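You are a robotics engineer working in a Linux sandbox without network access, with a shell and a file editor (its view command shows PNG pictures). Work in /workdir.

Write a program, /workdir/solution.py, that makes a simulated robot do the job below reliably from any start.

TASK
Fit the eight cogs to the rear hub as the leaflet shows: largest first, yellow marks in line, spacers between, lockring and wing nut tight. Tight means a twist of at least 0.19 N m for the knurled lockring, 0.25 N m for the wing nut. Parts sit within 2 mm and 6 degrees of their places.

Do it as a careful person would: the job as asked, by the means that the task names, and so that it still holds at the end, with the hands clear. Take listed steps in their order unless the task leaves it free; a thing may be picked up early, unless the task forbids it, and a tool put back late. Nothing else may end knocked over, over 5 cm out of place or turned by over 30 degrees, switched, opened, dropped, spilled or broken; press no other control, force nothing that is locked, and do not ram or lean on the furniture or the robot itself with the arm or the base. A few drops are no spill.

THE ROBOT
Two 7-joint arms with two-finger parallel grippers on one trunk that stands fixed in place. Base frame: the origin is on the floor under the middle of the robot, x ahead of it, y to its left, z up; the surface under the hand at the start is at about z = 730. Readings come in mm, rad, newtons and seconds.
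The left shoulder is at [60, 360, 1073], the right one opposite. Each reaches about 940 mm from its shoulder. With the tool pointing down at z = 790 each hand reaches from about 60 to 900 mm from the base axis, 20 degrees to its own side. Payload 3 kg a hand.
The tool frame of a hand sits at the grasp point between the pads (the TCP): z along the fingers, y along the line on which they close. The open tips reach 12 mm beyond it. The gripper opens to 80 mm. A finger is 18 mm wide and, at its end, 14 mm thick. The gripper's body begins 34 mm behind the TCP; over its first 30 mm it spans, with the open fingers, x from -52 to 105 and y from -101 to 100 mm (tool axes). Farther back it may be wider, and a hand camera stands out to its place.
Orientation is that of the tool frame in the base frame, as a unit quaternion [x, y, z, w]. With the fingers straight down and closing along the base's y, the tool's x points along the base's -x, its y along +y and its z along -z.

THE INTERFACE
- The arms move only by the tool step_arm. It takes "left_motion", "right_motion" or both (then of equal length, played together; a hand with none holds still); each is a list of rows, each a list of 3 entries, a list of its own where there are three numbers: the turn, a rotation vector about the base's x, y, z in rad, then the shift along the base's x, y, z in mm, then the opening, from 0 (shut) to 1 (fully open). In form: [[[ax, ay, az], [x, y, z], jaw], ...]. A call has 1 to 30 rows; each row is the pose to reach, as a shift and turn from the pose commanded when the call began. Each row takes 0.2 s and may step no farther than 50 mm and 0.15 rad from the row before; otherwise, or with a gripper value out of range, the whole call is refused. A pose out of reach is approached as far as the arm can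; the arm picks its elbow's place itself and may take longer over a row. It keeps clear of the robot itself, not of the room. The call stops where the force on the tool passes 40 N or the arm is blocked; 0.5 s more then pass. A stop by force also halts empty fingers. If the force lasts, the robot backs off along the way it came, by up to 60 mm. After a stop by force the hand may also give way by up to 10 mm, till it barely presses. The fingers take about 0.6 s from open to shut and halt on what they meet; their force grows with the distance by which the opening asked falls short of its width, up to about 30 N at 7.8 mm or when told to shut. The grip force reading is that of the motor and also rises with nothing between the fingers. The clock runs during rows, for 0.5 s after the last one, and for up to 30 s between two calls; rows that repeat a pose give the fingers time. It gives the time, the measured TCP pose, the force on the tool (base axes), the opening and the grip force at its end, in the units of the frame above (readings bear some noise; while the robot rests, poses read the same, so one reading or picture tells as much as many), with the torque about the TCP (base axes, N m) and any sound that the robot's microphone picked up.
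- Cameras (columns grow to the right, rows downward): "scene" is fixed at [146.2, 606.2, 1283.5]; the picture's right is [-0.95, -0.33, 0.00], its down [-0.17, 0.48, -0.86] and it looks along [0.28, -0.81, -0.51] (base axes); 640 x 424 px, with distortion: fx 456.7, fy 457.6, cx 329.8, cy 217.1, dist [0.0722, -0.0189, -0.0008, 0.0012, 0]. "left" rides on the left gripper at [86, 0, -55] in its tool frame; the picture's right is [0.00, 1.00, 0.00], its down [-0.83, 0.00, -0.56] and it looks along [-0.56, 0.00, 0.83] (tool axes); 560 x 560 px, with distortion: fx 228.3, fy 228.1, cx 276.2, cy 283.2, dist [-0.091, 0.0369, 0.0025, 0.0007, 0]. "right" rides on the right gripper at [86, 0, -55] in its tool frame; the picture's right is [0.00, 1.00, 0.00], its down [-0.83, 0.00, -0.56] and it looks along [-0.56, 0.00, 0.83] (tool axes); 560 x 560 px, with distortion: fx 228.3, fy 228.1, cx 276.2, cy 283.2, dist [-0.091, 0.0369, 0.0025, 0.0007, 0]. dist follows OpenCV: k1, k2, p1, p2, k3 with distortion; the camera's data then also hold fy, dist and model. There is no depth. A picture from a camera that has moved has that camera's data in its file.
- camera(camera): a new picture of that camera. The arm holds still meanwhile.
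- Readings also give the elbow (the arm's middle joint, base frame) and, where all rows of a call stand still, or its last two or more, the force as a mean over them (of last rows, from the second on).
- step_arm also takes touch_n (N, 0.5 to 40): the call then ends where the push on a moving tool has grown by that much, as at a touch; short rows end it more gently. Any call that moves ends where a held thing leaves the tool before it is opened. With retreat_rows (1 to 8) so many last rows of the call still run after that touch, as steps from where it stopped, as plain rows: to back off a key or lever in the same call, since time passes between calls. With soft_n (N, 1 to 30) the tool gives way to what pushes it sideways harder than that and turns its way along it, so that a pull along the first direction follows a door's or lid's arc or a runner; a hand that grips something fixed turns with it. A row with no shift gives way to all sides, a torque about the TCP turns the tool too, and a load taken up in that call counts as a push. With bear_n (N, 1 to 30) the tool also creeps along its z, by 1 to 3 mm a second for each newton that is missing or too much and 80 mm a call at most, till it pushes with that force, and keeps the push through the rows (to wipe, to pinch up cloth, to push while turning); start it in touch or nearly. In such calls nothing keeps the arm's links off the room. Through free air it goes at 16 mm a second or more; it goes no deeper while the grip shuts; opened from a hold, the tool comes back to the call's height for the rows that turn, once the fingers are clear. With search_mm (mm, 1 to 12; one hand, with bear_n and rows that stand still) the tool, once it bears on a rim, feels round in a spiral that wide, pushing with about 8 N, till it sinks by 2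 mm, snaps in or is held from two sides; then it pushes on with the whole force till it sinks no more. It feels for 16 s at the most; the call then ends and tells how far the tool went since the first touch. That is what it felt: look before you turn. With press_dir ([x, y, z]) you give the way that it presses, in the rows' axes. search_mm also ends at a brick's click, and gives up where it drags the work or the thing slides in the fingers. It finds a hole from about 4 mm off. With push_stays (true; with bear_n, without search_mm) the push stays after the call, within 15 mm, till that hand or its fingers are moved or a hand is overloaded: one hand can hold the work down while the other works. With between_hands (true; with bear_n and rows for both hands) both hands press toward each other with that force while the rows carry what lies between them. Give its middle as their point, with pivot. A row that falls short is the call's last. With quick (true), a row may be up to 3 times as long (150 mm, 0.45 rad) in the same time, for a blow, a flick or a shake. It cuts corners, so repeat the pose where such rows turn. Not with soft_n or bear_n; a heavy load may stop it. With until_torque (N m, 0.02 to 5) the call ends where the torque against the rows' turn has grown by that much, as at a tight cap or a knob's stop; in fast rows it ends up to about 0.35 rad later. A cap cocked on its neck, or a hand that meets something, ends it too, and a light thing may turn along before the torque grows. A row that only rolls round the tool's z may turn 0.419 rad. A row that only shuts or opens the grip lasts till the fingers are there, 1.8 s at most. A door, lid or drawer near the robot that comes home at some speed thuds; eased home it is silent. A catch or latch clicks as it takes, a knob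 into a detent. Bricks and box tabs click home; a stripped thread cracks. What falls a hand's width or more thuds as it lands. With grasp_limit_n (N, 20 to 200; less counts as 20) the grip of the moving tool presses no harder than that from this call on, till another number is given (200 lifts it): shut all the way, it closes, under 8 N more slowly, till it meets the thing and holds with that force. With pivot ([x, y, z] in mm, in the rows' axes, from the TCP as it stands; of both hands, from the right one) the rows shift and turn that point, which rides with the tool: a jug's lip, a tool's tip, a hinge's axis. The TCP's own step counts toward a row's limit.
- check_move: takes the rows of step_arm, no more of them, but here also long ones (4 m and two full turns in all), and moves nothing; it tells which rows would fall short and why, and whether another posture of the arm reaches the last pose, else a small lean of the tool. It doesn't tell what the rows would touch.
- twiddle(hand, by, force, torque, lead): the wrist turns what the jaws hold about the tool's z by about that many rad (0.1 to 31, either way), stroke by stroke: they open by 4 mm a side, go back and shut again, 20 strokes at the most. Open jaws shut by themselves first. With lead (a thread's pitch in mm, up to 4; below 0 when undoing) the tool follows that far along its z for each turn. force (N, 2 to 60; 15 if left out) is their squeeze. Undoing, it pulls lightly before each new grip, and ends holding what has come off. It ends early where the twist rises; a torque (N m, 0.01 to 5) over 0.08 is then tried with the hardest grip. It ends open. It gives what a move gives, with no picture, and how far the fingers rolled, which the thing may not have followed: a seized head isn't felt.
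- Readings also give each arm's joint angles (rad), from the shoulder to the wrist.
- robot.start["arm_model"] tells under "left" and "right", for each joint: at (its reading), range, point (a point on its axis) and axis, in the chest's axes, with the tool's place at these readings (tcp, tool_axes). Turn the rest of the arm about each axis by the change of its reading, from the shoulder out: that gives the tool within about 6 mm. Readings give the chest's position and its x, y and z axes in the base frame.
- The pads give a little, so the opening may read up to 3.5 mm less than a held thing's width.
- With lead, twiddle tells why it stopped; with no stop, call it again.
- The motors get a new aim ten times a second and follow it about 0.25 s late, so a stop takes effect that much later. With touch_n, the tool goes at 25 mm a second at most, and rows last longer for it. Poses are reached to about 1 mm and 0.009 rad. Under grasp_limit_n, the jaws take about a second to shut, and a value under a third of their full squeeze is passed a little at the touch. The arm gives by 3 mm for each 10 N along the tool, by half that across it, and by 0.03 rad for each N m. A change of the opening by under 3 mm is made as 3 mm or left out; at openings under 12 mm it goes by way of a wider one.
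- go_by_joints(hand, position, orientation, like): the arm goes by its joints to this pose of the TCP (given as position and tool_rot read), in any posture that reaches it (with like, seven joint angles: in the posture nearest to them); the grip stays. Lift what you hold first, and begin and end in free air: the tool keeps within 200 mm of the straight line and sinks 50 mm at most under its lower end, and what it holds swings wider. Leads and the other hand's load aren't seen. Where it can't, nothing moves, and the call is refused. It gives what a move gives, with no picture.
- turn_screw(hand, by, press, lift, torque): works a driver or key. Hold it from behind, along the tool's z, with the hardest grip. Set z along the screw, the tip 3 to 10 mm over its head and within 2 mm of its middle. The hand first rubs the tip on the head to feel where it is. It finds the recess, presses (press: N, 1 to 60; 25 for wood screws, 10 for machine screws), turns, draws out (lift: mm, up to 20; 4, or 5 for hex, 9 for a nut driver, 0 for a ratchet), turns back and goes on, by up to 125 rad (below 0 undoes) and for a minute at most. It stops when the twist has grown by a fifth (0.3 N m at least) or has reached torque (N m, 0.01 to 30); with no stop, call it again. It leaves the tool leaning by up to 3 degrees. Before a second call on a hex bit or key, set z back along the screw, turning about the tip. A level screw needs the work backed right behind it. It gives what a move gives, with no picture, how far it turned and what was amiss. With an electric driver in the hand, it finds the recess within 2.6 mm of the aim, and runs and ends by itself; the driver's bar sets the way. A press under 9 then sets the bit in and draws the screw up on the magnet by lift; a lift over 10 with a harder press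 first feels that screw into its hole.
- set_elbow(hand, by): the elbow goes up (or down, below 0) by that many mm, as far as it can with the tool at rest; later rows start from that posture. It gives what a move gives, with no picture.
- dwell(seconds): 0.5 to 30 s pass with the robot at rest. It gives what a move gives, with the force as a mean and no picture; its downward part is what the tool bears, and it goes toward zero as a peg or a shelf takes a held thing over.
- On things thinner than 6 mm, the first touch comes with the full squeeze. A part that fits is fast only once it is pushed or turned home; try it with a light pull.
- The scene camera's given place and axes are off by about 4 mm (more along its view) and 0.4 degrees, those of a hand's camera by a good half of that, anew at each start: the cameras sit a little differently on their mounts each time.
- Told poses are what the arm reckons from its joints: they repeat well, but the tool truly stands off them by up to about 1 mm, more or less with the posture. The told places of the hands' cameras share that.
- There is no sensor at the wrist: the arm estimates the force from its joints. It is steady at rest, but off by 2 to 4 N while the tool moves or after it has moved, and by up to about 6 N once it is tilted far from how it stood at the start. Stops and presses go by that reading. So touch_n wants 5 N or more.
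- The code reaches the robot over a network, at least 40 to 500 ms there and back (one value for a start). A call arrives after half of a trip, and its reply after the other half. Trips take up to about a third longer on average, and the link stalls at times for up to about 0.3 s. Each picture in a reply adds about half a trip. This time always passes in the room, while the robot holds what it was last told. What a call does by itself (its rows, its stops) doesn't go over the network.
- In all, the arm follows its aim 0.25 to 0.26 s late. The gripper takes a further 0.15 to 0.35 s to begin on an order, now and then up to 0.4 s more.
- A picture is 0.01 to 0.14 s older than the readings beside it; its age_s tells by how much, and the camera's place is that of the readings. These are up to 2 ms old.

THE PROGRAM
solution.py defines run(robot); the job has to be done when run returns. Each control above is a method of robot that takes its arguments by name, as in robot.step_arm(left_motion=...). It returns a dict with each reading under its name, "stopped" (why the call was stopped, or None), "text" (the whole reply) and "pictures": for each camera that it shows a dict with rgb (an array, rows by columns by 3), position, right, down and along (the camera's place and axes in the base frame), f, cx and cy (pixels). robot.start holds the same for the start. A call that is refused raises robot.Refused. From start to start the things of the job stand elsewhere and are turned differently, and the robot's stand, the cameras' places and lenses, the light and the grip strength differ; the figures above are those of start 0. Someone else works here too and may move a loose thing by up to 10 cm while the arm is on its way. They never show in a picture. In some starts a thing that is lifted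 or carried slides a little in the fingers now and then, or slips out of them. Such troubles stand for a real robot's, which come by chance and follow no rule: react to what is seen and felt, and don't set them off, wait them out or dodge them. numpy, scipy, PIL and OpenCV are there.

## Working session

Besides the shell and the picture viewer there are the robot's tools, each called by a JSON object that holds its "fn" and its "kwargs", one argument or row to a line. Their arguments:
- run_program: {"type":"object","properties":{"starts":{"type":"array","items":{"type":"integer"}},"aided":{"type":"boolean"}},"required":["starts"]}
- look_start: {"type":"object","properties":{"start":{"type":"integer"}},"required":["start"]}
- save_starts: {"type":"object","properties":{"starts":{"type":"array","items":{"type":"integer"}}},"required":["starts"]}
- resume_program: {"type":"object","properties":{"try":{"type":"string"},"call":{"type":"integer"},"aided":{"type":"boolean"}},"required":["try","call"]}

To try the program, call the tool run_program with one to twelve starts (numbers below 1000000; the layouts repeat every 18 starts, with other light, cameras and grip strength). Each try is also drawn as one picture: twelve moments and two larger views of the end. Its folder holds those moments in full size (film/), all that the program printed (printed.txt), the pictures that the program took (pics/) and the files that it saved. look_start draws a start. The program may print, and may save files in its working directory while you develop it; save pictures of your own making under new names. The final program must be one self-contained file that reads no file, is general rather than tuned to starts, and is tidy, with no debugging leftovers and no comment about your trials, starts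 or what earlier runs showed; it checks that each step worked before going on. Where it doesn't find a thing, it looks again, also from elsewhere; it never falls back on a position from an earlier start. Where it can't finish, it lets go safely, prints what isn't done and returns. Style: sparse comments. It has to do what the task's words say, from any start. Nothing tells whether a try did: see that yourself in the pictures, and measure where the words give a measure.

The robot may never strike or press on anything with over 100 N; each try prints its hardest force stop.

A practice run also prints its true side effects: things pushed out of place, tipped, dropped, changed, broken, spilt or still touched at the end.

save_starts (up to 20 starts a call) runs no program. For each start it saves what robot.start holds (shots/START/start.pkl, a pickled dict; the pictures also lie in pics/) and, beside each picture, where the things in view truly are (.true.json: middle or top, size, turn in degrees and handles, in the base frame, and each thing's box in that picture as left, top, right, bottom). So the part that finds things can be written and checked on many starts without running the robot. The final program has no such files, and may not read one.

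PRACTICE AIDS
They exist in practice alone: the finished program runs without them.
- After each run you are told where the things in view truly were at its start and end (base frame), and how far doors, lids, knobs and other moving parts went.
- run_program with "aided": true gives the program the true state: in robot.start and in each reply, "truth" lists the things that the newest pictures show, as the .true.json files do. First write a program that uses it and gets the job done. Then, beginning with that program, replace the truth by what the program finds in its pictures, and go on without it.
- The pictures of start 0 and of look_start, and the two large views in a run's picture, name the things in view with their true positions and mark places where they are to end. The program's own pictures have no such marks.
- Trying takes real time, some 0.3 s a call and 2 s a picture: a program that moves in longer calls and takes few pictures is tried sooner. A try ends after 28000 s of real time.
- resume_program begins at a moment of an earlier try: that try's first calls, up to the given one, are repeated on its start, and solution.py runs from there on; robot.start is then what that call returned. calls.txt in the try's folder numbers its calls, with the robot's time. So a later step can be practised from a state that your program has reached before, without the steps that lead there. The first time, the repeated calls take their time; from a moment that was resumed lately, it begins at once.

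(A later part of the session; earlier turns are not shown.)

```bash
cd /workdir; cat src/d_arm.py src/e_plan.py
```

```text
# ---------------------------------------------------------------- arms

CRUISE = TABLE + 220
FOLDED, STRETCHED = 228.0, 698.0  # the wrist's least and greatest distance from the shoulder
STILL = (np.zeros(3), np.zeros(3))


class Setback(Exception):
    """A step that didn't work."""


class Missing(Setback):
    """A part that is nowhere on the tray."""


def lean_and_yaw(R):
    swing = unit(np.cross(-Z, R[:, 2])) * np.arccos(np.clip(-R[2, 2], -1, 1))
    return swing, heading((Rotation.from_rotvec(-swing).as_matrix() @ R @ DOWN)[:, 0])


class Arm:
    def __init__(self, robot, side):
        self.robot, self.side, self.reply = robot, side, robot.start
        self.sign = 1 if side == 'left' else -1
        self.shoulder = np.array([60.0, 360 * self.sign, 1073])
        self.roll_range = robot.start['arm_model'][side]['range'][6]
        self.jaw = OPEN
        self.eye = Eye(robot.start['pictures'][side], self.tool)

    def reading(self, name):
        return np.array(self.reply[f'{self.side}_{name}'], float)

    @property
    def tool(self):
        return Pose(self.reading('position'), Rotation.from_quat(self.reading('tool_rot')).as_matrix())

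    @property
    def width(self):
        return float(self.reading('width'))

    @property
    def joints(self):
        return self.reading('joint angles')

    def picture(self):
        return self.robot.camera(camera=self.side)['pictures'][self.side]

    def look(self):
        return self.eye.view(self.picture(), self.tool, self.width)

    def outward(self, p):
        return unit((p - self.shoulder) * [1, 1, 0])

    def stretch(self, p, R):
        """How far the wrist is from the shoulder."""
        return np.linalg.norm(p - 207 * R[..., 2] - 88 * self.outward(p) - self.shoulder, axis=-1)

    def eased(self, p, R):
        """Tool axes, leaned outward as far as the wrist needs to stay off the shoulder."""
        for _ in range(4):
            lack = np.maximum(FOLDED - self.stretch(p, R), 0)[..., None]
            R = Rotation.from_rotvec(np.cross(Z, self.outward(p)) * lack / 207).as_matrix() @ R
        return R

    def drawn_in(self, pose):
        """The pose, or the nearest one that the arm reaches with ease."""
        return pose.moved(-max(self.stretch(pose.p, pose.R) - STRETCHED + 15, 0) * self.outward(pose.p))

    def wrist_roll(self, pose):
        """About where the last joint stands for a pose, in degrees."""
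        swing, yaw = lean_and_yaw(pose.R)
        upright = self.sign * (self.unwound(yaw) - heading(pose.p - self.shoulder))
        return upright - 55 * min(np.linalg.norm(swing) / 0.6, 1)

    def unwound(self, yaw):
        return wrap(yaw + 30 * self.sign) - 30 * self.sign

    def way(self, goal, unwind):
        """Places and axes from here to a goal, turning the way round that the last joint allows."""
        start = self.tool
        (swing, yaw), (last_swing, last_yaw) = lean_and_yaw(start.R), lean_and_yaw(goal.R)
        by_joint = heading(start.p - self.shoulder) + self.sign * np.degrees(self.joints[6])
        yaw = by_joint + wrap(yaw - by_joint)
        twist = wrap(last_yaw - yaw)
        if unwind or abs(twist) > 20:
            twist = self.unwound(last_yaw) - yaw
        t = np.linspace(0, 1, 120)[:, None]
        places = start.p + t * (goal.p - start.p)
        axes = (Rotation.from_rotvec(swing + t * (last_swing - swing))
                * Rotation.from_rotvec(np.radians(yaw + t * twist) * Z)).as_matrix() @ DOWN
        return places, self.eased(places, axes)

    def play(self, steps, **options):
        """Run steps of (turn, shift); False if they were stopped."""
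        rows = [[by.tolist(), shift.tolist(), min(self.jaw / OPEN, 1.0)] for by, shift in steps]
        self.reply = self.robot.step_arm(**{f'{self.side}_motion': rows}, **options)
        if 'left the tool' in (self.reply['stopped'] or ''):
            raise Setback('it slipped out of the fingers')
        return not self.reply['stopped']

    def move(self, goal, pace=45.0, rest=0, unwind=False, **options):
        """Go straight to a pose, pace mm to the row; False if stopped on the way."""
        for _ in range(4):
            start = self.tool
            places, axes = self.way(goal, unwind)
            path = np.vstack([np.zeros(6), np.hstack([rotvec(axes @ start.R.T), places - start.p])])
            turns, shifts = (np.linalg.norm(np.diff(half, axis=0), axis=1) for half in (path[:, :3], path[:, 3:]))
            due = np.hstack([0, np.cumsum(np.maximum(turns / 0.14, shifts / pace) + 1e-9)])
            until = due[due <= 20][-1]
            marks = np.linspace(0, until, int(np.ceil(until)) + 1)[1:]
            steps = [(row[:3], row[3:]) for row in np.stack([np.interp(marks, due, column) for column in path.T], 1)]
            if not self.play(steps + steps[-1:] * rest, **options):
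                return False
            if until == due[-1]:
                break
        return True

    def reach(self, goal, pace=45.0, rest=0, unwind=False):
        if not self.move(goal, pace, rest, unwind) or np.linalg.norm(self.tool.p - goal.p) > 8:
            raise Setback('the arm was held up')

    def settle(self, goal):
        if np.linalg.norm(self.tool.p - goal.p) > 0.3:
            self.move(goal, rest=1)

    def rise(self, z, pace=45.0):
        if self.tool.p[2] < z - 2:
            self.reach(Pose(raised(self.tool.p, z), self.tool.R), pace)

    def travel(self, goal, pace=45.0):
        """Go to a pose over the top of everything and come to rest there."""
        far = apart(goal.p, self.tool.p) > 25 or angle_between(goal.R, self.tool.R) > 17
        low = goal.p[2] < CRUISE - 25
        if far:
            self.rise(np.clip(goal.p[2], CRUISE - 20, CRUISE), pace)
        if far and low:
            self.reach(Pose(raised(goal.p, CRUISE), goal.R), pace, unwind=True)
        self.reach(goal, pace, rest=2, unwind=far and not low)

    def touch(self, goal, pace=5.0):
        """Go to a pose gently; how far short of it the tool stopped."""
        self.move(goal, pace, touch_n=8)
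        return float(np.linalg.norm(self.tool.p - goal.p))

    def grip(self, jaw, **options):
        self.jaw = min(jaw, OPEN)
        self.play([STILL] * 3, **options)

    def shut(self):
        self.grip(0, grasp_limit_n=20)
        self.grip(0, grasp_limit_n=200)

    def let_go(self, jaw):
        """Open the fingers; the twist that they held, which is free of the wrist's drift this way."""
        before = self.reading('wrist_torque')[2]
        self.grip(jaw)
        return before - self.reading('wrist_torque')[2]

    def feel(self):
        """Feel for the fit and push down as far as it goes."""
        self.play([STILL] * 3, bear_n=5, search_mm=3, press_dir=[0, 0, -1])

    def roll(self, by, jaw, rate=0.41, sink=0.0, **options):
        """Set the jaws, then roll about the upright, clockwise from above; False if stopped."""
        self.jaw = jaw
        return self.play([(-t * by * Z, -t * sink * Z) for t in np.linspace(0, 1, int(abs(by) / rate) + 2)], **options)

    def roll_left(self):
        """How far the wrist can still roll clockwise."""
        low, high = self.roll_range
        return (self.joints[6] - low if self.sign > 0 else high - self.joints[6]) - 0.15


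# ---------------------------------------------------------------- choosing a grip

LEAFLET_SLOPE = np.radians(65)


def filled(boxes, step):
    return np.vstack([lattice(*(np.linspace(a, b, int(abs(b - a) / step) + 2) for a, b in box)) for box in boxes])


PALM = filled([((-20, 20), (-101, 101), (-34, -106)), ((-27, 27), (-45, 45), (-42, -106)),
               ((-52, -27), (-16, 16), (-45, -80)), ((27, 75), (-12, 12), (-55, -90)),
               ((75, 105), (-22, 22), (-50, -81)), ((-40, 40), (-40, 40), (-110, -180))], 13)


@lru_cache
def finger_points(shut, opened):
    boxes = [((-9, 9), (side * (shut / 2 + near), side * (opened / 2 + far)), z) for side in (-1, 1)
             for near, far, z in ((0, 14.6, (-5.5, 12)), (9, 20, (-13, -6)), (15, 27, (-34, -20)))]
    return filled(boxes, 6)


def level(v):
    return unit(v * [1, 1, 0])


def behind(R):
    """The level direction from the TCP away from the hand's camera."""
    return level(-R[:, 0] - R[:, 2])


class Grip:
    """A way to take a part: the tool's pose, the opening, and the level shift to come in from."""

    def __init__(self, arm, part, pose, yaw, hold, slide=0.0):
        tilt, rise = hold
        self.arm, self.choice = arm, (yaw - pose.yaw, hold, slide)
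        middle, self.width = part.handle(pose)
        self.jaw = min(self.width + 15, OPEN)
        self.fingers = finger_points(min(self.width, 75), self.jaw)
        slope = sloping(heading(pose.R[:, 2]), lean(pose.R)) if askew(pose) else UPRIGHT
        p, wanted = middle + slope @ (rise * Z + tilt / 24 * turn(Z, yaw)[:, 0]), slope @ aim(yaw, tilt)
        R = arm.eased(p, wanted)
        self.bend = angle_between(R, wanted) + max(lean(wanted @ DOWN) - max(tilt, 36), 0)
        floor = min(MAT, pose.p[2] - part.depth(pose))
        tips = floor + (0.5 if part.height > 5 else -0.5)  # for a thin part they have to brush the mat
        self.tool = Pose(raised(p, max(p[2], tips - (self.fingers @ R[2]).min())), R)
        self.slide = slide * slope @ behind(slope.T @ R)
        self.held = self.tool.inverse() @ pose
        if toppled(pose) and self.held.R[0, 2] < 0:
            self.held.R = self.held.R @ turn(X, 180)

    def likeness(self, other):
        """0 for another way of holding, 1 for the same way, 3 if from the same side too."""
        same = self.arm is other.arm and self.choice[1:] == other.choice[1:]
        return same * (3 if angle_between(self.tool.R, other.tool.R) < 12 else 1)

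    def gaps(self, solids, leaflet):
        """How near the hand comes to each solid, to the mat, and to the leaflet that leans back behind the mat."""
        shifts = [share * self.slide for share in ((0, 0.5, 1) if self.slide.any() else (0,))]
        palm, fingers = (np.vstack([self.tool.place(body) + by for by in shifts]) for body in (PALM, self.fingers))
        points = np.vstack([palm, fingers])
        before = np.interp(points[:, 1], *leaflet) - points[:, 0]
        off_leaflet = before * np.sin(LEAFLET_SLOPE) + (points[:, 2] - TABLE) * np.cos(LEAFLET_SLOPE)
        gaps = [palm[:, 2].min() - MAT, off_leaflet.min()]
        for centre, radius, top in solids:
            low = points[points[:, 2] < top + 10]
            if len(low) and apart(centre, self.tool.p) < 220:
                gaps.append(np.maximum(np.hypot(*(low[:, :2] - centre[:2]).T) - radius, low[:, 2] - top).min())
        return np.array(gaps)

    def crowding(self, solids, leaflet):
        return (np.maximum(7 - self.gaps(solids, leaflet), 0) ** 2).sum() / 5


def grips(arm, part, pose):
    flat = toppled(pose) or pose.p[2] < MAT + 4 and not askew(pose)
    holds = ((0, 0.0),) if flat else part.holds
    if askew(pose) and holds[0][0] > 0:
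        holds += ((0, 7.0),)
    slides = (36, -36) if part.width > OPEN else (22, -22) if part.width > OPEN - 5 else (0,)
    yaws = [yaw for yaw in part.grip_yaws(pose) if flat or abs(turn(Z, yaw)[:, 1] @ pose.R[:, 2]) < 0.18]
    return [Grip(arm, part, pose, yaw, hold, slide) for hold, yaw, slide in product(holds, yaws, slides)]


def over_hub(arm, part, held, hub, z):
    """The tool pose that holds a part level over the hub, with its middle at height z."""
    swing, yaw = lean_and_yaw(held.R.T)
    wanted = 90 * arm.sign if np.linalg.norm(swing) > 0.25 else 0
    return Pose(raised(hub.p, z), turn(Z, hub.yaw if part.teeth else wanted - yaw)) @ held.inverse()


def strain(arm, tool):
    """How awkward a pose is for an arm."""
    swing, yaw = lean_and_yaw(tool.R)
    roll = arm.wrist_roll(tool)
    easy = 85 * arm.sign if np.linalg.norm(swing) > 0.25 else 0
    far = max(apart(tool.p, arm.shoulder) - 680, 0) / 10
    taut = np.interp(arm.stretch(tool.p, tool.R) - STRETCHED, (-25, -2, 3), (0, 5, 100))
    return (wrap(yaw - easy) / 45) ** 2 / 2 + max(roll - 95, -185 - roll, 0) + far + taut
```

```bash
cd /workdir; sed -n 1,290p src/f_job.py
```

```text
# ---------------------------------------------------------------- the job

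SIDEWAYS = aim(90, -90, 90)  # the right hand, level, with one finger above the other


class Job:
    def __init__(self, robot):
        self.robot = robot
        self.left, self.right = self.arms = Arm(robot, 'left'), Arm(robot, 'right')
        self.busy = self.right
        self.hub = self.mat = self.leaflet = None
        self.places, self.clarity = {}, {}
        self.supports, self.mounted, self.duds = [], [], []
        self.turns, self.put_on = 0.0, False  # of the part taken last
        self.lost_at, self.bar = self.right.tool.p, CLEAR

    def other(self, arm):
        return self.right if arm is self.left else self.left

    # ---- looking

    def go(self, arm, goal, pace=45.0):
        """Travel, with the other hand out of the way."""
        self.busy, other = arm, self.other(arm)
        aside = goal.p[1] + 290 * other.sign
        if (aside - other.tool.p[1]) * other.sign > 10:
            other.travel(Pose([self.hub.p[0], aside, CRUISE + 30], other.tool.R))
        arm.travel(goal, pace)

    def look(self, arm):
        view = arm.look()
        view.solids = hub_solids(self.hub, self.mounted)
        return view

    def look_down(self, x, y, z):
        arm = self.left if y > self.hub.p[1] else self.right
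        self.go(arm, arm.drawn_in(Pose([x, y, z], aim(0, 34))))
        return self.look(arm)

    def survey(self):
        for x, y in ((570, 210), (480, 150), (640, 260)):
            views = []
            for arm in self.arms:
                arm.reach(Pose([x, y * arm.sign - 40, TABLE + 310], aim(0, 34)), rest=2)
                picture = arm.picture()
                arm.eye.calibrate([picture, self.robot.start['pictures'][arm.side]], arm.width)
                views.append(arm.eye.view(picture, arm.tool, arm.width))
            self.hub = Pose(hub_spot(views, WORKSPACE))
            for arm, view in zip(self.arms, views):
                arm.eye.mat[:] = mat_tint([view], self.hub.p)
            self.mat = mat_area(views)
            if self.find_stripe():
                break
        else:
            raise Setback('the hub was not found')
        closer = [self.look_down(self.hub.p[0] + 50, self.hub.p[1] + y, CRUISE - 20) for y in (-100, -280, 100, 300)]
        self.leaflet = leaflet_foot(views + closer, self.mat)
        self.take_stock(closer, WORKSPACE, ORDER)
        self.search([part for part in ORDER if part not in self.places])
        spacers = [self.places.pop(part) for part in SPACERS if part in self.places]
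        self.places.update(zip(SPACERS, sorted(spacers, key=lambda pose: apart(pose.p, self.hub.p))))
        self.clarity.update({part: 1.0 for part in SPACERS})
        self.supports = [solid for part, pose in self.places.items() if abs(pose.p[2] - part.stand) < 1
                         for solid in part.support(pose)]

    def find_stripe(self):
        for arm, yaw in ((self.right, 0), (self.right, 120), (self.left, -120)):
            self.go(arm, Pose(raised(self.hub.p, CRUISE), aim(yaw)))
            view = self.look(arm)
            if not self.spot_hub([view], 12):
                return False
            share, stripe = max(bearing(view, YELLOW, self.hub, (17,), z)[::-1] for z in (-10, -17, -24))
            if share > 0.025:
                turns = [Pose(self.hub.p, turn(Z, stripe + off)) for off in span(8, 2)]
                self.hub = hunt([view], BLOCK, turns, np.zeros((1, 3)))
                return self.spot_hub([view])
        return False

    def spot_hub(self, views, reach=3, newest=()):
        """Bring the hub's pose up to date from the first view, and refine it with all."""
        steps, mounted = span(reach, 1 + reach // 50), [*self.mounted, *newest]
        whole, edges = hub_edges(mounted, coarse=True), hub_edges(mounted)
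        hub = hunt(views[:1], whole, [self.hub], lattice(steps, steps, [0]))
        for view in views:
            view.solids = hub_solids(hub, mounted)
        block = fit(views[:1], BLOCK, hub, (2, 2, 0, 0, 0, 2))
        if agreement(views[0], BLOCK, block) > 0.4:
            hub = Pose(hub.p, block.R)
        hub = fit(views, edges, Pose(raised(hub.p, FREEHUB_TOP), hub.R), (2, 2, 0.5 * (len(views) > 1), 0, 0, 0))
        if max(agreement(view, outline, hub) for view in views for outline in (whole, edges)) < 0.33:
            return False
        self.hub = hub
        return True

    def could_rest(self, part, pose):
        """Whether there is something under a part at that height."""
        if part.splined and (askew(pose) or pose.p[2] > part.stand + 4):
            return True
        x, y, _ = abs(self.hub.inverse().place(pose.p))
        on_mat = all(low < at < high for at, (low, high) in zip(pose.p, self.mat))
        floor = BLOCK_TOP if x < 45 and y < 60 else MAT if on_mat else TABLE
        heights = [floor + part.depth(pose)] + [part.stand] * (floor == MAT)
        return min(abs(pose.p[2] - z) for z in heights) < 1

    def take_stock(self, views, area, parts, fallen=False):
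        """Note where these parts lie."""
        area = overlap(area, self.mat, 28)
        claims = [(min(self.clarity[part], 0.6), part, pose) for part, pose in self.places.items() if part not in parts]
        seen = {}
        for part in parts:
            kind = SPACERS[0] if part in SPACERS else part
            if kind not in seen:
                seen[kind] = sightings(views, kind, area, fallen)
            shunned = [(self.hub.p, 30)] + [(p, 10) for dud, p in self.duds if dud is part]
            shunned += [(pose.p, 14) for _, other, pose in claims if other in SPACERS and other not in parts]
            claims += [(quality, part, pose) for quality, pose in seen[kind]
                       if quality > self.bar and self.could_rest(part, pose)
                       and all(apart(pose.p, p) > reach for p, reach in shunned)]
        settled = allot(claims)
        self.clarity = {part: quality for part, (quality, _) in settled.items()}
        self.places = {part: pose for part, (_, pose) in settled.items()}

    def search(self, parts):
        """Look over the whole mat from lower down, beginning where a thing was lost, till these parts are found."""
        (near, far), (first, last) = self.mat
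        stations = lattice((near + 110, far - 50), np.linspace(first + 80, last - 80, 4))
        likeliest = np.clip(self.lost_at[:2] + [40, 0], stations[0], stations[-1])
        for x, middle in sorted([likeliest, *stations], key=lambda station: apart(station, likeliest)):
            parts = [part for part in parts if part not in self.places]
            if not parts:
                return
            views = []
            for y in (middle - 40, middle + 40):
                low = apart((x, y), self.hub.p) > 150 or abs(y - self.hub.p[1]) > 130
                views.append(self.look_down(x, y, TABLE + 140 if low else CRUISE - 20))
            self.take_stock(views, around((x - 40, middle), 150), parts, fallen=True)

    # ---- taking a part

    def solids(self, part):
        hub = [(centre, radius, top) for centre, radius, _, top in hub_solids(self.hub, self.mounted)]
        block = [(p, 24, BLOCK_TOP) for p in self.hub.place(lattice((-25, 0, 25), (-40, -13, 13, 40), [0]))]
        others = [solid for other, pose in self.places.items() if other is not part for solid in other.bulk(pose)]
        return hub + block + others + self.supports

    def choose(self, part, pose, tried):
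        solids = self.solids(part)

        def awkwardness(grip):
            place = over_hub(grip.arm, part, grip.held, self.hub, part.entry)
            if part.width > OPEN:
                return abs(wrap(lean_and_yaw(place.R)[1] + 90)) / 5
            across = (pose.p[1] - self.hub.p[1]) * grip.arm.sign < 0
            rank = part.holds.index(grip.choice[1]) if grip.choice[1] in part.holds else 0
            return (strain(grip.arm, grip.tool) + strain(grip.arm, place) + 3 * across + rank + grip.bend / 3
                    + 0.5 * (grip.choice[2] < 0) + 4 * sum(map(grip.likeness, tried)))

        arms = [self.left] if part.width > OPEN else self.arms
        best, least = None, np.inf
        for cost, grip in sorted(((awkwardness(grip), grip) for arm in arms for grip in grips(arm, part, pose)),
                                 key=lambda item: item[0]):
            if cost < least:
                cost += grip.crowding(solids, self.leaflet)
                best, least = (grip, cost) if cost < least else (best, least)
        return best if best.gaps(solids, self.leaflet).min() > -2 else None

    def approach(self, part, tried):
        """Hover over a part and see it from close; the grip for it."""
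        for _ in range(6):
            if part not in self.places:
                self.search([part])
            if part not in self.places:
                self.duds = []
                raise Missing('it was not found')
            expected = self.places[part]
            grip = self.choose(part, expected, tried)
            if grip is None:
                self.duds.append((part, self.places.pop(part).p))
                continue
            arm = grip.arm
            arm.jaw = grip.jaw
            tried.append(grip)
            self.go(arm, Pose(raised(grip.tool.p + grip.slide, expected.p[2] + 52), grip.tool.R))
            view = self.look(arm)
            quality, pose = pin_down(view, part, expected, 4)
            if quality > self.bar:
                self.places[part] = pose
                yaw = min(part.grip_yaws(pose), key=lambda a: abs(wrap(a - expected.yaw - grip.choice[0])))
                final = Grip(arm, part, pose, yaw, *grip.choice[1:])
                if angle_between(final.tool.R, grip.tool.R) < 12:
                    return final
            else:
                self.lost_at = expected.p
                self.take_stock([view], around(expected.p, 120), [part], fallen=True)
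                if part not in self.places:
                    self.duds.append((part, expected.p))
            tried.pop()
        raise Setback('it was not where it seemed to be')

    def take(self, part, grip):
        arm, forked = grip.arm, part.width > OPEN
        short = arm.touch(grip.tool.moved(grip.slide))
        if grip.slide.any() and short < 2.5:
            arm.settle(grip.tool.moved(grip.slide))
            short = arm.touch(grip.tool, 3)
        if short > 2.5:
            raise Setback('the fingers met something beside it')
        if forked:
            arm.grip(75)
        else:
            arm.shut()
            if abs(arm.width - grip.width + 0.7) > 1.8:
                arm.grip(grip.jaw)
                raise Setback('the fingers did not close on it')
        held = Pose(grip.held.p * [1, 0, 1] + forked * 2.4 * Z, grip.held.R)
        del self.places[part]
        self.turns, self.put_on = 0.0, False
        arm.reach(arm.tool.moved((85 if arm.tool.p[2] > FLANGE_TOP else 16) * Z), pace=2 if forked else 5)
        return held

    def tip_up(self, part, grip):
        """Take a toppled wing nut by its wing tips and set it down in a clear place, a step nearer to upright."""
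        arm, pose, solids = grip.arm, self.places[part], self.solids(part)
        backward = grip.tool.R[:, 0] @ pose.R[:, 2] < 0  # the hand can only lean away from its camera
        hold = (0, 6.5) if backward else (35, 11.5) if lean(pose.R) > 110 else (52, 16.8)
        spots = lattice(*(np.arange(low + 50, high - 50, 25) for low, high in self.mat), [part.stand])
        rest = min((Grip(arm, part, Pose(p), 180 * backward, hold) for p in spots),
                   key=lambda rest: strain(arm, rest.tool) + rest.bend + rest.crowding(solids, self.leaflet)
                   + apart(rest.tool.p, pose.p) / 100 + 100 * (apart(rest.tool.p, self.hub.p) < 150))
        self.take(part, grip)
        self.go(arm, rest.tool.moved(20 * Z), 15)
        arm.touch(rest.tool)
        arm.grip(grip.jaw)
        arm.rise(CRUISE - 15)
        self.lost_at = rest.tool.p

    # ---- putting it on

    def in_hand(self, view, part, guess, tool):
        """The pose of a held part, which may have slid or swung between the pads; None if it doesn't show."""
        spin, swing = 3 * bool(part.teeth), 24 * part.splined
        steady = fit([view], part.outline, guess, (2, 2, 0.05, 0, 0, spin))
        swings = [Pose(guess.p, turn(tool.R[:, 1], angle) @ guess.R) for angle in span(swing, 4)]
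        slid = hunt([view], part.outline, swings, lattice(span(6, 1.5), [0], span(6, 1.5)) @ tool.R.T)
        slid = fit([view], part.outline, slid, (2, 2, 2, swing / 8, swing / 8, spin))
        doubt = 0.12 if part.radius > 15 else 0.3  # the distance of a small thing is hard to tell
        if part.quality(view, slid) - doubt > max(part.quality(view, steady), 0.12):
            return part.face_on(view, slid) if part.teeth else slid
        return steady if part.quality(view, steady) > 0.25 else None

    def line_up(self, arm, part, held):
        """Bring a held part right over the axle; its pose in the hand."""
        views = []
        for back in (70, 0):
            goal = over_hub(arm, part, held, self.hub, AXLE_TOP + 18 + part.height / 2)
            goal = goal.moved(back * behind(goal.R))
            if back:
                self.go(arm, goal, 15 if part.width > OPEN else 45)
            else:
                arm.reach(goal, 15, rest=2)
            view = self.look(arm)
            view.solids = []
            pose = self.in_hand(view, part, arm.tool @ held, arm.tool)
            if pose is None and not abs(arm.width - part.width) < 3:
                raise Setback('it is no longer in the hand')
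            pose = pose or arm.tool @ held
            held = arm.tool.inverse() @ pose
            hide(view, part, pose)
            views.append(view)
            if not any(self.spot_hub(views, reach) for reach in (3, 20, 110)):
                raise Setback('the hub was not seen')
        return held

    def thread_on(self, arm, part, held, line_up):
        """Feel a held part onto the hub and lower it as far as the hand can go."""
        for twist in (0, 1.5, -1.5, 3, -3):
            held = line_up(arm, part, held)
            hub = Pose(self.hub.p, turn(Z, twist) @ self.hub.R)
            start = over_hub(arm, part, held, hub, part.entry + 2.5 + hub.p[2] - FREEHUB_TOP)
            if arm.touch(start) < 4:
                arm.settle(start)
                arm.feel()
                if self.deep_enough(arm, part, held):
                    return held
            arm.reach(Pose(raised(arm.tool.p, start.p[2] + 12), arm.tool.R), pace=5)
        raise Setback('it would not go on')

    def deep_enough(self, arm, part, held):
```

```bash
cd /workdir; sed -n 291,560p src/f_job.py; cat src/z_log.py; cat dev/exp8.py; cat dev/lg dev/ev dev/sm
```

```text
        middle = (arm.tool @ held).p
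        deepest = part.seat + 7.5 if part.stroke else part.entry - (2.6 if part.splined else 10)
        return middle[2] - self.hub.p[2] + FREEHUB_TOP < deepest and apart(middle, self.hub.p) < 8

    def hand_over(self, part, held):
        """The widest cog rides in the left hand's fork till the right hand has pinched its rim."""
        giver, taker = self.arms
        held = self.line_up(giver, part, held)
        if giver.touch(over_hub(giver, part, held, self.hub, FREEHUB_TOP + 16)) > 2.5:
            raise Setback('it caught on the axle')
        pinch = Pose((giver.tool @ held).p - 35 * Y + 0.5 * Z, SIDEWAYS)
        taker.jaw = 24
        taker.reach(Pose(raised(self.hub.p - 220 * Y, CRUISE), SIDEWAYS))
        taker.reach(pinch.moved(-55 * Y), rest=1)
        if taker.touch(pinch) < 3:
            taker.grip(0)
            if 0.6 < taker.width < 4:
                return taker.tool.inverse() @ giver.tool @ held
        self.unpinch()
        raise Setback('the other hand missed it')

    def lower_pinched(self, part, held):
        giver, taker = self.arms
        giver.grip(OPEN)
        giver.reach(giver.tool.moved(-1.5 * Z))
        giver.reach(giver.tool.moved(40 * Y), pace=5)
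        giver.reach(giver.tool.moved(60 * Y + 65 * Z))
        giver.reach(Pose(raised(self.hub.p + 80 * Y, CRUISE - 10), aim(90, 34)))
        giver.reach(Pose(raised(self.hub.p + 50 * Y, AXLE_TOP + 20), aim(90, 34)), rest=2)
        try:
            self.thread_on(taker, part, held, self.watch_pinched)
            taker.reach(Pose(raised(taker.tool.p, FREEHUB_TOP - 6), SIDEWAYS), pace=3)
        finally:
            self.unpinch()

    def unpinch(self):
        arm = self.right
        arm.grip(30)
        arm.reach(arm.tool.moved(-32 * Y), pace=5)
        arm.reach(arm.tool.moved(-40 * Y + 50 * Z))
        arm.reach(Pose(raised(self.hub.p - 220 * Y, CRUISE + 40), SIDEWAYS))
        arm.reach(Pose(arm.tool.p, aim(0)))

    def watch_pinched(self, arm, part, held):
        view = self.look(self.left)
        view.solids = []
        view.blank(arm.tool.place(finger_points(0, 4)))
        pose = self.in_hand(view, part, arm.tool @ held, arm.tool)
        if pose is None:
            raise Setback('it is no longer in the hand')
        hide(view, part, pose)
        self.spot_hub([view])
        return arm.tool.inverse() @ pose

    def screw_down(self, arm, part, held):
        """Turn a threaded part home stroke by stroke, going down with its 1 mm pitch."""
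        if lean(arm.tool.R @ DOWN) > 2:
            over = (arm.tool @ held).p + part.holds[0][1] * Z
            arm.grip(part.clear)
            arm.reach(Pose(over, aim(lean_and_yaw(arm.tool.R)[1])), pace=5, rest=1)
        top, begun = arm.tool.p[2], self.turns
        while self.turns < begun + 10:
            if arm.roll_left() < 1:
                if lean(arm.tool.R @ DOWN) > 0.9:
                    arm.play([(-lean_and_yaw(arm.tool.R)[0], np.zeros(3))])
                height = max(top - (self.turns - begun), part.lowest)
                arm.roll(-part.stroke, part.clear, sink=arm.tool.p[2] - height)
            by = np.clip(2 * np.pi * (5 - self.turns), part.late_stroke, part.stroke)
            free, twist = self.stroke(arm, part, min(by, arm.roll_left()), **part.running)
            if (self.turns > 6.6 or twist > 0.2 or not free) and self.nip_up(arm, part):
                self.put_on = True
                return
        raise Setback('it does not get tight')

    def stroke(self, arm, part, by, **options):
        """Grip, turn and let go; whether the turn ran to its end, and the twist that was held then."""
        start, left = arm.tool.p, arm.roll_left()
        try:
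            free = arm.roll(by, 0, **options)
        finally:
            self.turns += max(left - arm.roll_left(), 0.2) / (2 * np.pi)
        if abs(arm.width - part.width) > 3 or np.linalg.norm(arm.tool.p - start) > 6:
            raise Setback('the fingers lost their hold on it')
        return free, arm.let_go(part.clear)

    def nip_up(self, arm, part):
        """Short turns with no stop, since a stop springs back and loosens; whether the part is tight."""
        twists = []
        while len(twists) < 3 or len(twists) < 7 and max(twists[-2:]) > 0.12:
            if arm.roll_left() < 0.2:
                arm.roll(-part.stroke, part.clear)
            twists.append(self.stroke(arm, part, 0.2, rate=0.05)[1])
            if len(twists) > 1 and min(twists[-1], np.mean(twists[-2:])) > part.twist:
                print(f'{part.name}: tight at {np.mean(twists[-2:]):.2f} N m')
                return True
        return False

    def put_back(self, part, grip):
        arm = grip.arm
        arm.rise(CRUISE - 15, pace=15)
        self.go(arm, grip.tool.moved(25 * Z), 15)
        arm.touch(grip.tool)
        arm.grip(grip.jaw)
        arm.touch(arm.tool.moved(grip.slide), 3)
        self.places[part] = grip.tool @ grip.held

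    def mount(self, part, tried):
        for _ in range(6):
            grip = self.approach(part, tried)
            if not (part is NUT and toppled(self.places[part])):
                break
            self.tip_up(part, grip)
            tried.clear()
        else:
            raise Setback('it would not stand up')
        arm, held, forked = grip.arm, self.take(part, grip), part.width > OPEN
        try:
            held = self.hand_over(part, held) if forked else self.thread_on(arm, part, held, self.line_up)
        except Setback:
            if forked or arm.width > part.width - 4:
                self.put_back(part, grip)
            raise
        if forked:
            self.lower_pinched(part, held)
        elif part.stroke:
            self.screw_down(arm, part, held)
        else:
            arm.move(arm.tool.moved(Z))
            arm.grip(arm.width + 10)
        self.put_on = True
        arm.rise(CRUISE - 15)

    # ---- checking

    def look_at_hub(self, arm, part):
        arm.jaw = OPEN
        beside = raised(self.hub.p + 125 * arm.sign * Y, max(part.seat, FREEHUB_TOP) + 25)
        self.go(arm, Pose(beside, aim(90 * arm.sign, 34)))
        view = self.look(arm)
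        if not (part.stroke and self.spot_hub([view], 12, [part])):
            any(self.spot_hub([view], reach) for reach in (3, 20))
        view.solids = hub_solids(self.hub, self.mounted)
        return view

    def see_on_hub(self, arm, part):
        """Look at the hub from the side; the part's pose on it, or None."""
        view = self.look_at_hub(arm, part)
        play = 2 * part.splined
        seat = Pose(raised(self.hub.p, part.seat), self.hub.R)
        tilts = [Pose(seat.p, sloping(side, 9) @ seat.R) for side in range(0, 360, 45) if play]
        heights = np.arange(-2, max(part.entry - part.seat, 6) + 2, 0.5)
        pose = hunt([view], part.outline, [seat] + tilts, lattice(span(1.5, 1.5), [0], heights))
        pose = fit([view], part.outline, pose, (1, 0.3, 2, play, play, 0))
        return part.face_on(view, pose) if part.quality(view, pose) > part.plain else None

    def lies_on_top(self, part):
        """Whether a cog or spacer is caught on top of the freehub. If so, it can be taken from there."""
        if not part.splined:
            return False
        views = [self.look_at_hub(arm, part) for arm in (self.busy, self.other(self.busy))]
        quality, pose = hanging(views, part, self.hub)
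        if quality < self.bar or pose.p[2] < part.entry - 2 and apart(pose.p, self.hub.p) < 3:
            return False
        self.places[part], self.clarity[part] = pose if askew(pose) else Pose(pose.p, turn(Z, pose.yaw)), quality
        return True

    def tap_down(self, part, pose):
        """Press on the high side of a wide cog that hangs askew on the splines."""
        high = -level(pose.R[:, 2])
        arm = self.left if high[1] > 0 else self.right
        spot, R = self.hub.p + 36 * high, aim(np.clip(heading(high) * arm.sign, 30, 120) * arm.sign, 34)
        arm.jaw = 0
        self.go(arm, Pose(raised(spot, pose.p[2] + 32), R))
        arm.touch(Pose(raised(spot, part.seat + 19), R))
        arm.rise(CRUISE - 15)

    def screw_further(self, part, pose):
        arm = self.busy
        tool = Pose(raised(pose.p, max(pose.p[2] + part.holds[0][1], part.lowest)), aim(wrap(pose.yaw, 180)))
        arm.jaw = part.clear
        self.go(arm, Pose(raised(tool.p, CRUISE), tool.R))
        arm.touch(tool)
        self.screw_down(arm, part, tool.inverse() @ pose)
        arm.rise(CRUISE - 15)

    def is_on(self, part):
        """Whether a part shows on the hub, from either side. One that sits too high is helped down."""
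        for help_left in (2, 1, 0):
            poses = []
            for arm in (self.busy, self.other(self.busy)):
                poses += filter(None, [self.see_on_hub(arm, part)])
                if poses and poses[-1].p[2] < part.seat + 3.5 and (self.put_on or not part.stroke):
                    return True
                if poses and lean(poses[-1].R) > 5:
                    break
            if not poses:
                return False
            pose = min(poses, key=lambda pose: pose.p[2])
            if part.stroke and not self.turns:
                self.places[part], self.clarity[part] = pose, CLEAR
                return False
            if help_left and part.stroke:
                self.screw_further(part, pose)
            elif help_left and part.radius > 39:
                self.tap_down(part, pose)
            elif not part.stroke and pose.p[2] < part.entry - 2:
                return True  # what merely hangs on the splines goes down under the next part
        self.put_on = False
        raise Setback('it sits too high')

    def fit_part(self, part):
        tried, at_hub, self.put_on, self.bar = [], False, False, CLEAR
        for _ in range(6):
            try:
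                if at_hub and not self.lies_on_top(part) and self.is_on(part):
                    return
                self.mount(part, tried)
                at_hub = True
                if self.is_on(part):
                    return
            except (Setback, self.robot.Refused) as why:
                missing = isinstance(why, Missing)
                if missing and self.put_on:
                    return print(f'{part.name}: put on, but not seen clearly')
                print(f'{part.name}: {why}')
                if missing:
                    self.bar = max(self.bar - 0.06, 0.3)
                elif part in self.places and self.places[part].p[2] > FLANGE_TOP:
                    del self.places[part]
                self.lost_at = self.busy.tool.p
                at_hub = missing or part not in self.places and apart(self.lost_at, self.hub.p) < 140
                self.free_hands()
        raise Setback(f'the {part.name} kept failing')

    def free_hands(self):
        for arm in self.arms:
            arm.grip(OPEN if arm.width > 65 else arm.width + 12)
            arm.move(Pose(raised(arm.tool.p, max(arm.tool.p[2], CRUISE)), arm.tool.R), pace=15)

    def stand_clear(self):
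        self.free_hands()
        for arm in self.arms:
            arm.jaw = OPEN
            arm.move(Pose([480, 300 * arm.sign - 60, CRUISE + 80], aim(0)))


def hide(view, part, pose):
    faces = [-part.height / 2, part.height / 2]
    reach = 28 if part is NUT else part.radius + 1
    hole = pose.place(circle(part.bore - 1.5).points) if part.height < 5 else None
    view.blank(pose.place(np.vstack([circle(reach, z).points for z in faces])), hole)


def run(robot):
    job = Job(robot)
    try:
        job.survey()
        for part in ORDER:
            job.fit_part(part)
            job.mounted.append(part)
        print('All parts are fitted.')
    except (Setback, robot.Refused) as why:
        print(f'Not fitted ({why}):', ', '.join(part.name for part in ORDER if part not in job.mounted))
    job.stand_clear()


# ================================================================ dev
import pickle, time, traceback, builtins, functools
np.set_printoptions(suppress=True, linewidth=250, precision=1)
_log = open('log.txt', 'w')
_S = dict(call=0, t=0.0, depth=0, truth={}, part=None, job=None)
_looks = []
_T0 = time.time()
def print(*a, **k):
    builtins.print('%6.1f #%d' % (_S['t'], _S['call']) + ' ' * (1 + _S['depth']), *a, **k, file=_log); _log.flush()
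def _fmt(v):
    if isinstance(v, Pose): return 'P(%.1f %.1f %.1f y%.1f l%.1f)' % (*v.p, v.yaw, lean(v.R))
    if isinstance(v, Part): return v.name
    if isinstance(v, Arm): return v.side
    if isinstance(v, Grip): return 'Grip(%s %s %s)' % (v.arm.side, _tool(v.tool), v.choice[1:])
    if isinstance(v, View): return 'v'
    if isinstance(v, (float, np.floating)): return '%.2f' % v
    if isinstance(v, (list, tuple)): return '[' + ','.join(_fmt(x) for x in v[:6]) + ']'
    if callable(v): return 'f'
    return str(v)
def _tool(t):
    s, y = lean_and_yaw(t.R); return '%.1f %.1f %.1f y%.1f t%.1f' % (*t.p, y, np.degrees(np.linalg.norm(s)))
NAMES = {21: 'twenty-one', 19: 'nineteen', 17: 'seventeen', 16: 'sixteen', 15: 'fifteen', 14: 'fourteen', 13: 'thirteen', 12: 'twelve'}
def _key(part): return NAMES[part.teeth] if part.teeth else 'spacer' if part in SPACERS else part.name.split()[-1]
def _true(part, near=None):
    c = [t for t in _S.get('now', []) if _key(part) in t['name']]
    if near is not None: c = sorted(c, key=lambda t: np.linalg.norm(np.array(t['centre']) - near))[:1]
    return [(t['centre'], t['yaw'], t['tilt']) for t in c]
class _Robot:
    def __init__(s, r): s.r, s.start, s.Refused = r, r.start, r.Refused
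    def __getattr__(s, name):
        def call(**k):
            _S['call'] += 1
            try: o = getattr(s.r, name)(**k)
            except s.r.Refused as e:
                print('REFUSED', name, str(e)[:200]); raise
            _S['t'] = o.get('time_s', _S['t'])
            if 'truth' in o: _S['now'] = o['truth']
            if name != 'camera':
                opts = {a: b for a, b in k.items() if not a.endswith('motion')}
                for side in ('left', 'right'):
                    if side + '_motion' in k or k.get('hand') == side or name == 'dwell' and side == 'right':
                        t = Pose(o[side + '_position'], Rotation.from_quat(o[side + '_tool_rot']).as_matrix())
                        notes = [l[:150] for l in o['text'].split('\n') if l and not l.startswith(('left_', 'right_', 'time', 'chest', 'truth', 'left joints', 'right joints'))]
                        print('.', side[0], name[:4], len(k.get(side + '_motion', [])), _tool(t), 'w', o[side + '_width'], 'g', o[side + '_finger_force'], 'F', o[side + '_ft_force'], 'Tz', o[side + '_wrist_torque'][2],
                              'q', ' '.join('%.1f' % q for q in o[side + '_joint angles']), opts or '', notes or '')
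            if _S['t'] > _S.get('limit', 1e9):
                _S['limit'] = 1e9; raise TimeoutError
            return o
        return call
def _trace(cls, name, after=None):
    f = getattr(cls, name)
    @functools.wraps(f)
    def g(self, *a, **k):
        t = time.process_time()
        print('>', name, *map(_fmt, a)); _S['depth'] += 1
        try: r = f(self, *a, **k)
        except Setback as e:
            _S['depth'] -= 1; print('!', name, e); raise
        _S['depth'] -= 1
        print('<', name, _fmt(r), 'cpu %.1f' % (time.process_time() - t), *([after(self, r, *a)] if after else []))
        return r
    setattr(cls, name, g)
_look = Arm.look
def _look2(self):
    v = _look(self); j = _S['job']
    _looks.append(dict(call=_S['call'], side=self.side, p=self.tool.p, R=self.tool.R, width=self.width, mount=(self.eye.mount.p, self.eye.mount.R), mat=self.eye.mat.copy(),
                       hub=(j.hub.p, j.hub.R), mounted=[ORDER.index(p) for p in j.mounted], part=_S['part'], truth=_S.get('now'), by=[f.name for f in traceback.extract_stack()[-9:-1] if f.name not in ('g', 'look')]))
    pickle.dump(_looks, open('looks.pkl', 'wb'))
    print('look', self.side); return v
Arm.look = _look2
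_pin = pin_down
def pin_down(view, part, pose, reach=3.0):
    q, p = _pin(view, part, pose, reach)
    if reach != 3.0: print('pin', part.name, '%.2f' % q, _fmt(p), 'true', _true(part, p.p))
    return q, p
_cal = Eye.calibrate
def _cal2(self, *a):
    _cal(self, *a); print('calibrate', self.mount.p - self.told.p)
Eye.calibrate = _cal2
def _stock(j, r, *a): return ' '.join('%s:%.2f(%.0f %.0f %.0f)' % (p.name[:2] + p.name[-1], j.clarity.get(p, 0), *j.places[p].p) for p in a[2] if p in j.places)
#EXP
for _n in 'survey find_stripe search approach take line_up thread_on hand_over screw_down put_back see_on_hub is_on tap_down screw_further lower_pinched mount'.split() + globals().get('MORE', []):
    if hasattr(Job, _n): _trace(Job, _n)
_trace(Job, 'spot_hub', lambda j, r, v, *a: '%s agree %.2f' % (_fmt(j.hub), agreement(v[0], hub_edges(j.mounted), j.hub)))
_trace(Job, 'take_stock', _stock)
_trace(Job, 'in_hand', lambda j, r, v, part, *a: r and 'q %.2f true %s' % (part.quality(v, r), _true(part, r.p)))
_trace(Job, 'deep_enough', lambda j, r, arm, part, held: _fmt(arm.tool @ held))
_trace(Arm, 'let_go')
_fit_part = Job.fit_part
def _fit2(self, part):
    if part not in _S.get('only', ORDER): return
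    _S['part'] = ORDER.index(part); print('=========', part.name, 'real %.0f' % (time.time() - _T0)); _fit_part(self, part)
Job.fit_part = _fit2
_init = Job.__init__
def _init2(self, robot): _init(self, robot); _S['job'] = self
Job.__init__ = _init2
_SLEEVES = [(309,-126),(371,99),(420,200),(653,-27),(265,-247),(578,-242),(695,-82),(658,-40),(491,113),(318,-201),(559,-31),(485,240),(516,124),(383,-237),(376,255),(395,-386),(542,93),(348,88)]
_run = run
def run(robot):
    s = [t for t in robot.start.get('truth', []) if t['name'].startswith('axle')]
    _S['layout'] = int(np.argmin([np.hypot(s[0]['centre'][0] - x, s[0]['centre'][1] - y) for x, y in _SLEEVES])) if s else -1
    print('layout', _S['layout'])
    if 'setup' in globals(): setup(_S['layout'], robot)
    try: _run(_Robot(robot))
    except TimeoutError: print('time limit')
    except Exception: print(traceback.format_exc()); builtins.print('CRASH')
    print('real %.0f' % (time.time() - _T0)); print('end')
MORE = ['nip_up', 'lies_on_top']
_chk = Job.see_on_hub
def _chk2(self, arm, part):
    q = [0]; f = part.quality
    part.quality = lambda v, p: q.append((f(v, p), p)) or q[-1][0]
    try: r = _chk(self, arm, part)
    finally: del part.quality
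    print('CHECK', part.name, '%.2f dz %.1f' % (q[-1][0], q[-1][1].p[2] - part.seat), _true(part, q[-1][1].p)); return r
Job.see_on_hub = _chk2
_hang = hanging
def hanging(views, part, hub):
    q, p = _hang(views, part, hub); print('HANG %.2f' % q, _fmt(p), 'side %.0f' % heading(p.R[:, 2]), 'true', _true(part, p.p)); return q, p
_ih = Job.in_hand
def _ih2(self, view, part, guess, tool):
    r = _ih(self, view, part, guess, tool)
    if r is not None and part.teeth:
        y = part.yellowness(view, r); print('YELLOW', y.argmax(), '%.2f %.2f' % (y.max(), y[0]))
    return r
Job.in_hand = _ih2
#PLAN
_lu = Job.line_up
def _lu2(self, arm, part, held):
    mode = _S.get('drop', {}).pop(part, None)
    if mode is None: return _lu(self, arm, part, held)
    rng = np.random.default_rng(_S['layout'] * 31 + ORDER.index(part) + _S.get('seed', 0))
    start = arm.tool
    goal = over_hub(arm, part, held, self.hub, AXLE_TOP + 18 + part.height / 2)
    back = goal.moved(70 * behind(goal.R))
    if mode == 'hub':
        self.go(arm, back)
        arm.reach(goal.moved(rng.uniform(3, 11) * turn(Z, rng.uniform(0, 360))[:, 0]), 15)
    elif mode == 'lift':
        arm.reach(arm.tool.moved(rng.uniform(5, 50) * Z + rng.uniform(0, 7) * turn(Z, rng.uniform(0, 360))[:, 0]))
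    else:
        t = rng.uniform(0.1, 1.0)
        self.go(arm, Pose(raised(start.p + t * (back.p - start.p), goal.p[2]), goal.R))
    arm.grip(OPEN); arm.grip(0)
    print('DROPPED', mode, part.name, 'hub', self.hub.p, _true(part, (arm.tool @ held).p)); raise Setback('dropped on purpose')
Job.line_up = _lu2
class _Only(list):
    def append(self, part):
        if part in _S.get('only', ORDER): list.append(self, part)
_i0 = Job.__init__
def _i1(self, robot): _i0(self, robot); self.mounted = _Only()
Job.__init__ = _i1
#!/bin/bash
# lg folder from to : compact log between calls
awk -v a=${2:-0} -v b=${3:-99999} '{n=substr($2,2)+0} n>=a && n<=b || $2 !~ /^#/' /workdir/runs/$1/log.txt | grep -vE '^\s*[0-9.]+ #[0-9]+ +(> (let_go|spot_hub|in_hand|deep_enough|line_up|thread_on|take |approach|mount|check)|look |< (line_up|thread_on|mount|take ))' | sed -E "s/ q [-0-9. ]+ (-?[0-9.]+) / q7 \1 /; s/ cpu [0-9.]+//; s/\{'bear_n.*went since the first touch:/FEEL/; s/'//g; s/ step / /; s/ +/ /g; s/; the commanded pose is now the measured one//; s/stopped in row/STOP/" | cut -c1-${4:-200}
#!/bin/bash
# ev RUN : events only
for d in /workdir/runs/$1*; do echo "--- $(basename $d)"; grep -E "=====|DROPPED|HANG|CHECK|pin |! mount|YELLOW [1-9]|< take_stock|< approach|< deep_enough|Not fitted|All parts|not seen|tight at|Error|time limit|REFUSED|passed its limit|heard" $d/log.txt | grep -v "21g:" | sed -E 's/ +/ /g; s/ cpu [0-9.]+//; s/^ //; s/-tooth cog/T/; s/\. ([lr]) step.*(heard: [a-z ]*|passed its limit).*/\1 \2/' | awk '!/take_stock None ?$/ {print} /take_stock None ?$/ {printf "(none) "}' | cut -c1-${2:-170}; done
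#!/usr/bin/env python3
# compact summary of runs: only what is out of the ordinary
import sys,re,glob
for f in sys.argv[1:]:
  for d in sorted(glob.glob(f'/workdir/runs/{f}*')):
    out=[]; tw=[]; part=''; real=''
    for l in open(d+'/log.txt'):
        l=re.sub(r' +',' ',l.strip())
        m=re.match(r'(\S+) #(\d+) (.*)',l)
        if not m:
            if 'Error' in l: out.append('\n  '+l[:150])
            continue
        t,c,r=m.groups()
        if r.startswith('====='): part=re.match(r'=+ (.*) real',r)[1].replace('-tooth cog','T').replace('spacer ','s')
        elif r.startswith('real'): real=r
        elif r.startswith('< let_go'): tw.append(r.split()[2].replace('0.','.'))
        elif r.startswith('CHECK'):
            k=re.match(r'CHECK (.*) (\S+) dz (\S+) (.*)',r)
            if tw or float(k[2])<0.45 or abs(float(k[3]))>2.5 and not (part=='21T' and float(k[3])>8):
                out.append(f"{part}:{k[2][1:]}/{k[3]}"+(' tw '+' '.join(tw[-4:])+f' n{len(tw)}' if tw else '')); tw=[]
        elif r.startswith('! mount') or 'REFUSED' in r or r.startswith('Not ') or 'not seen clearly' in r: out.append(f'\n  [{t} #{c} {part} {r[:90]}]')
        elif 'passed its limit' in r: out.append(f'[#{c} {part} FORCE]')
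        elif 'heard' in r: out.append(f'[#{c} {re.search("heard: [a-z ]*",r)[0]}]')
        elif r.startswith('< deep_enough False'): out.append(f'[#{c} {part} shallow]')
        elif r.startswith('> search') and '[]' not in r: out.append(f'[#{c} {part} search]')
        elif r=='end': out.append(f'END {t}s {real}')
    print(d.split('/')[-1],' '.join(out))
```

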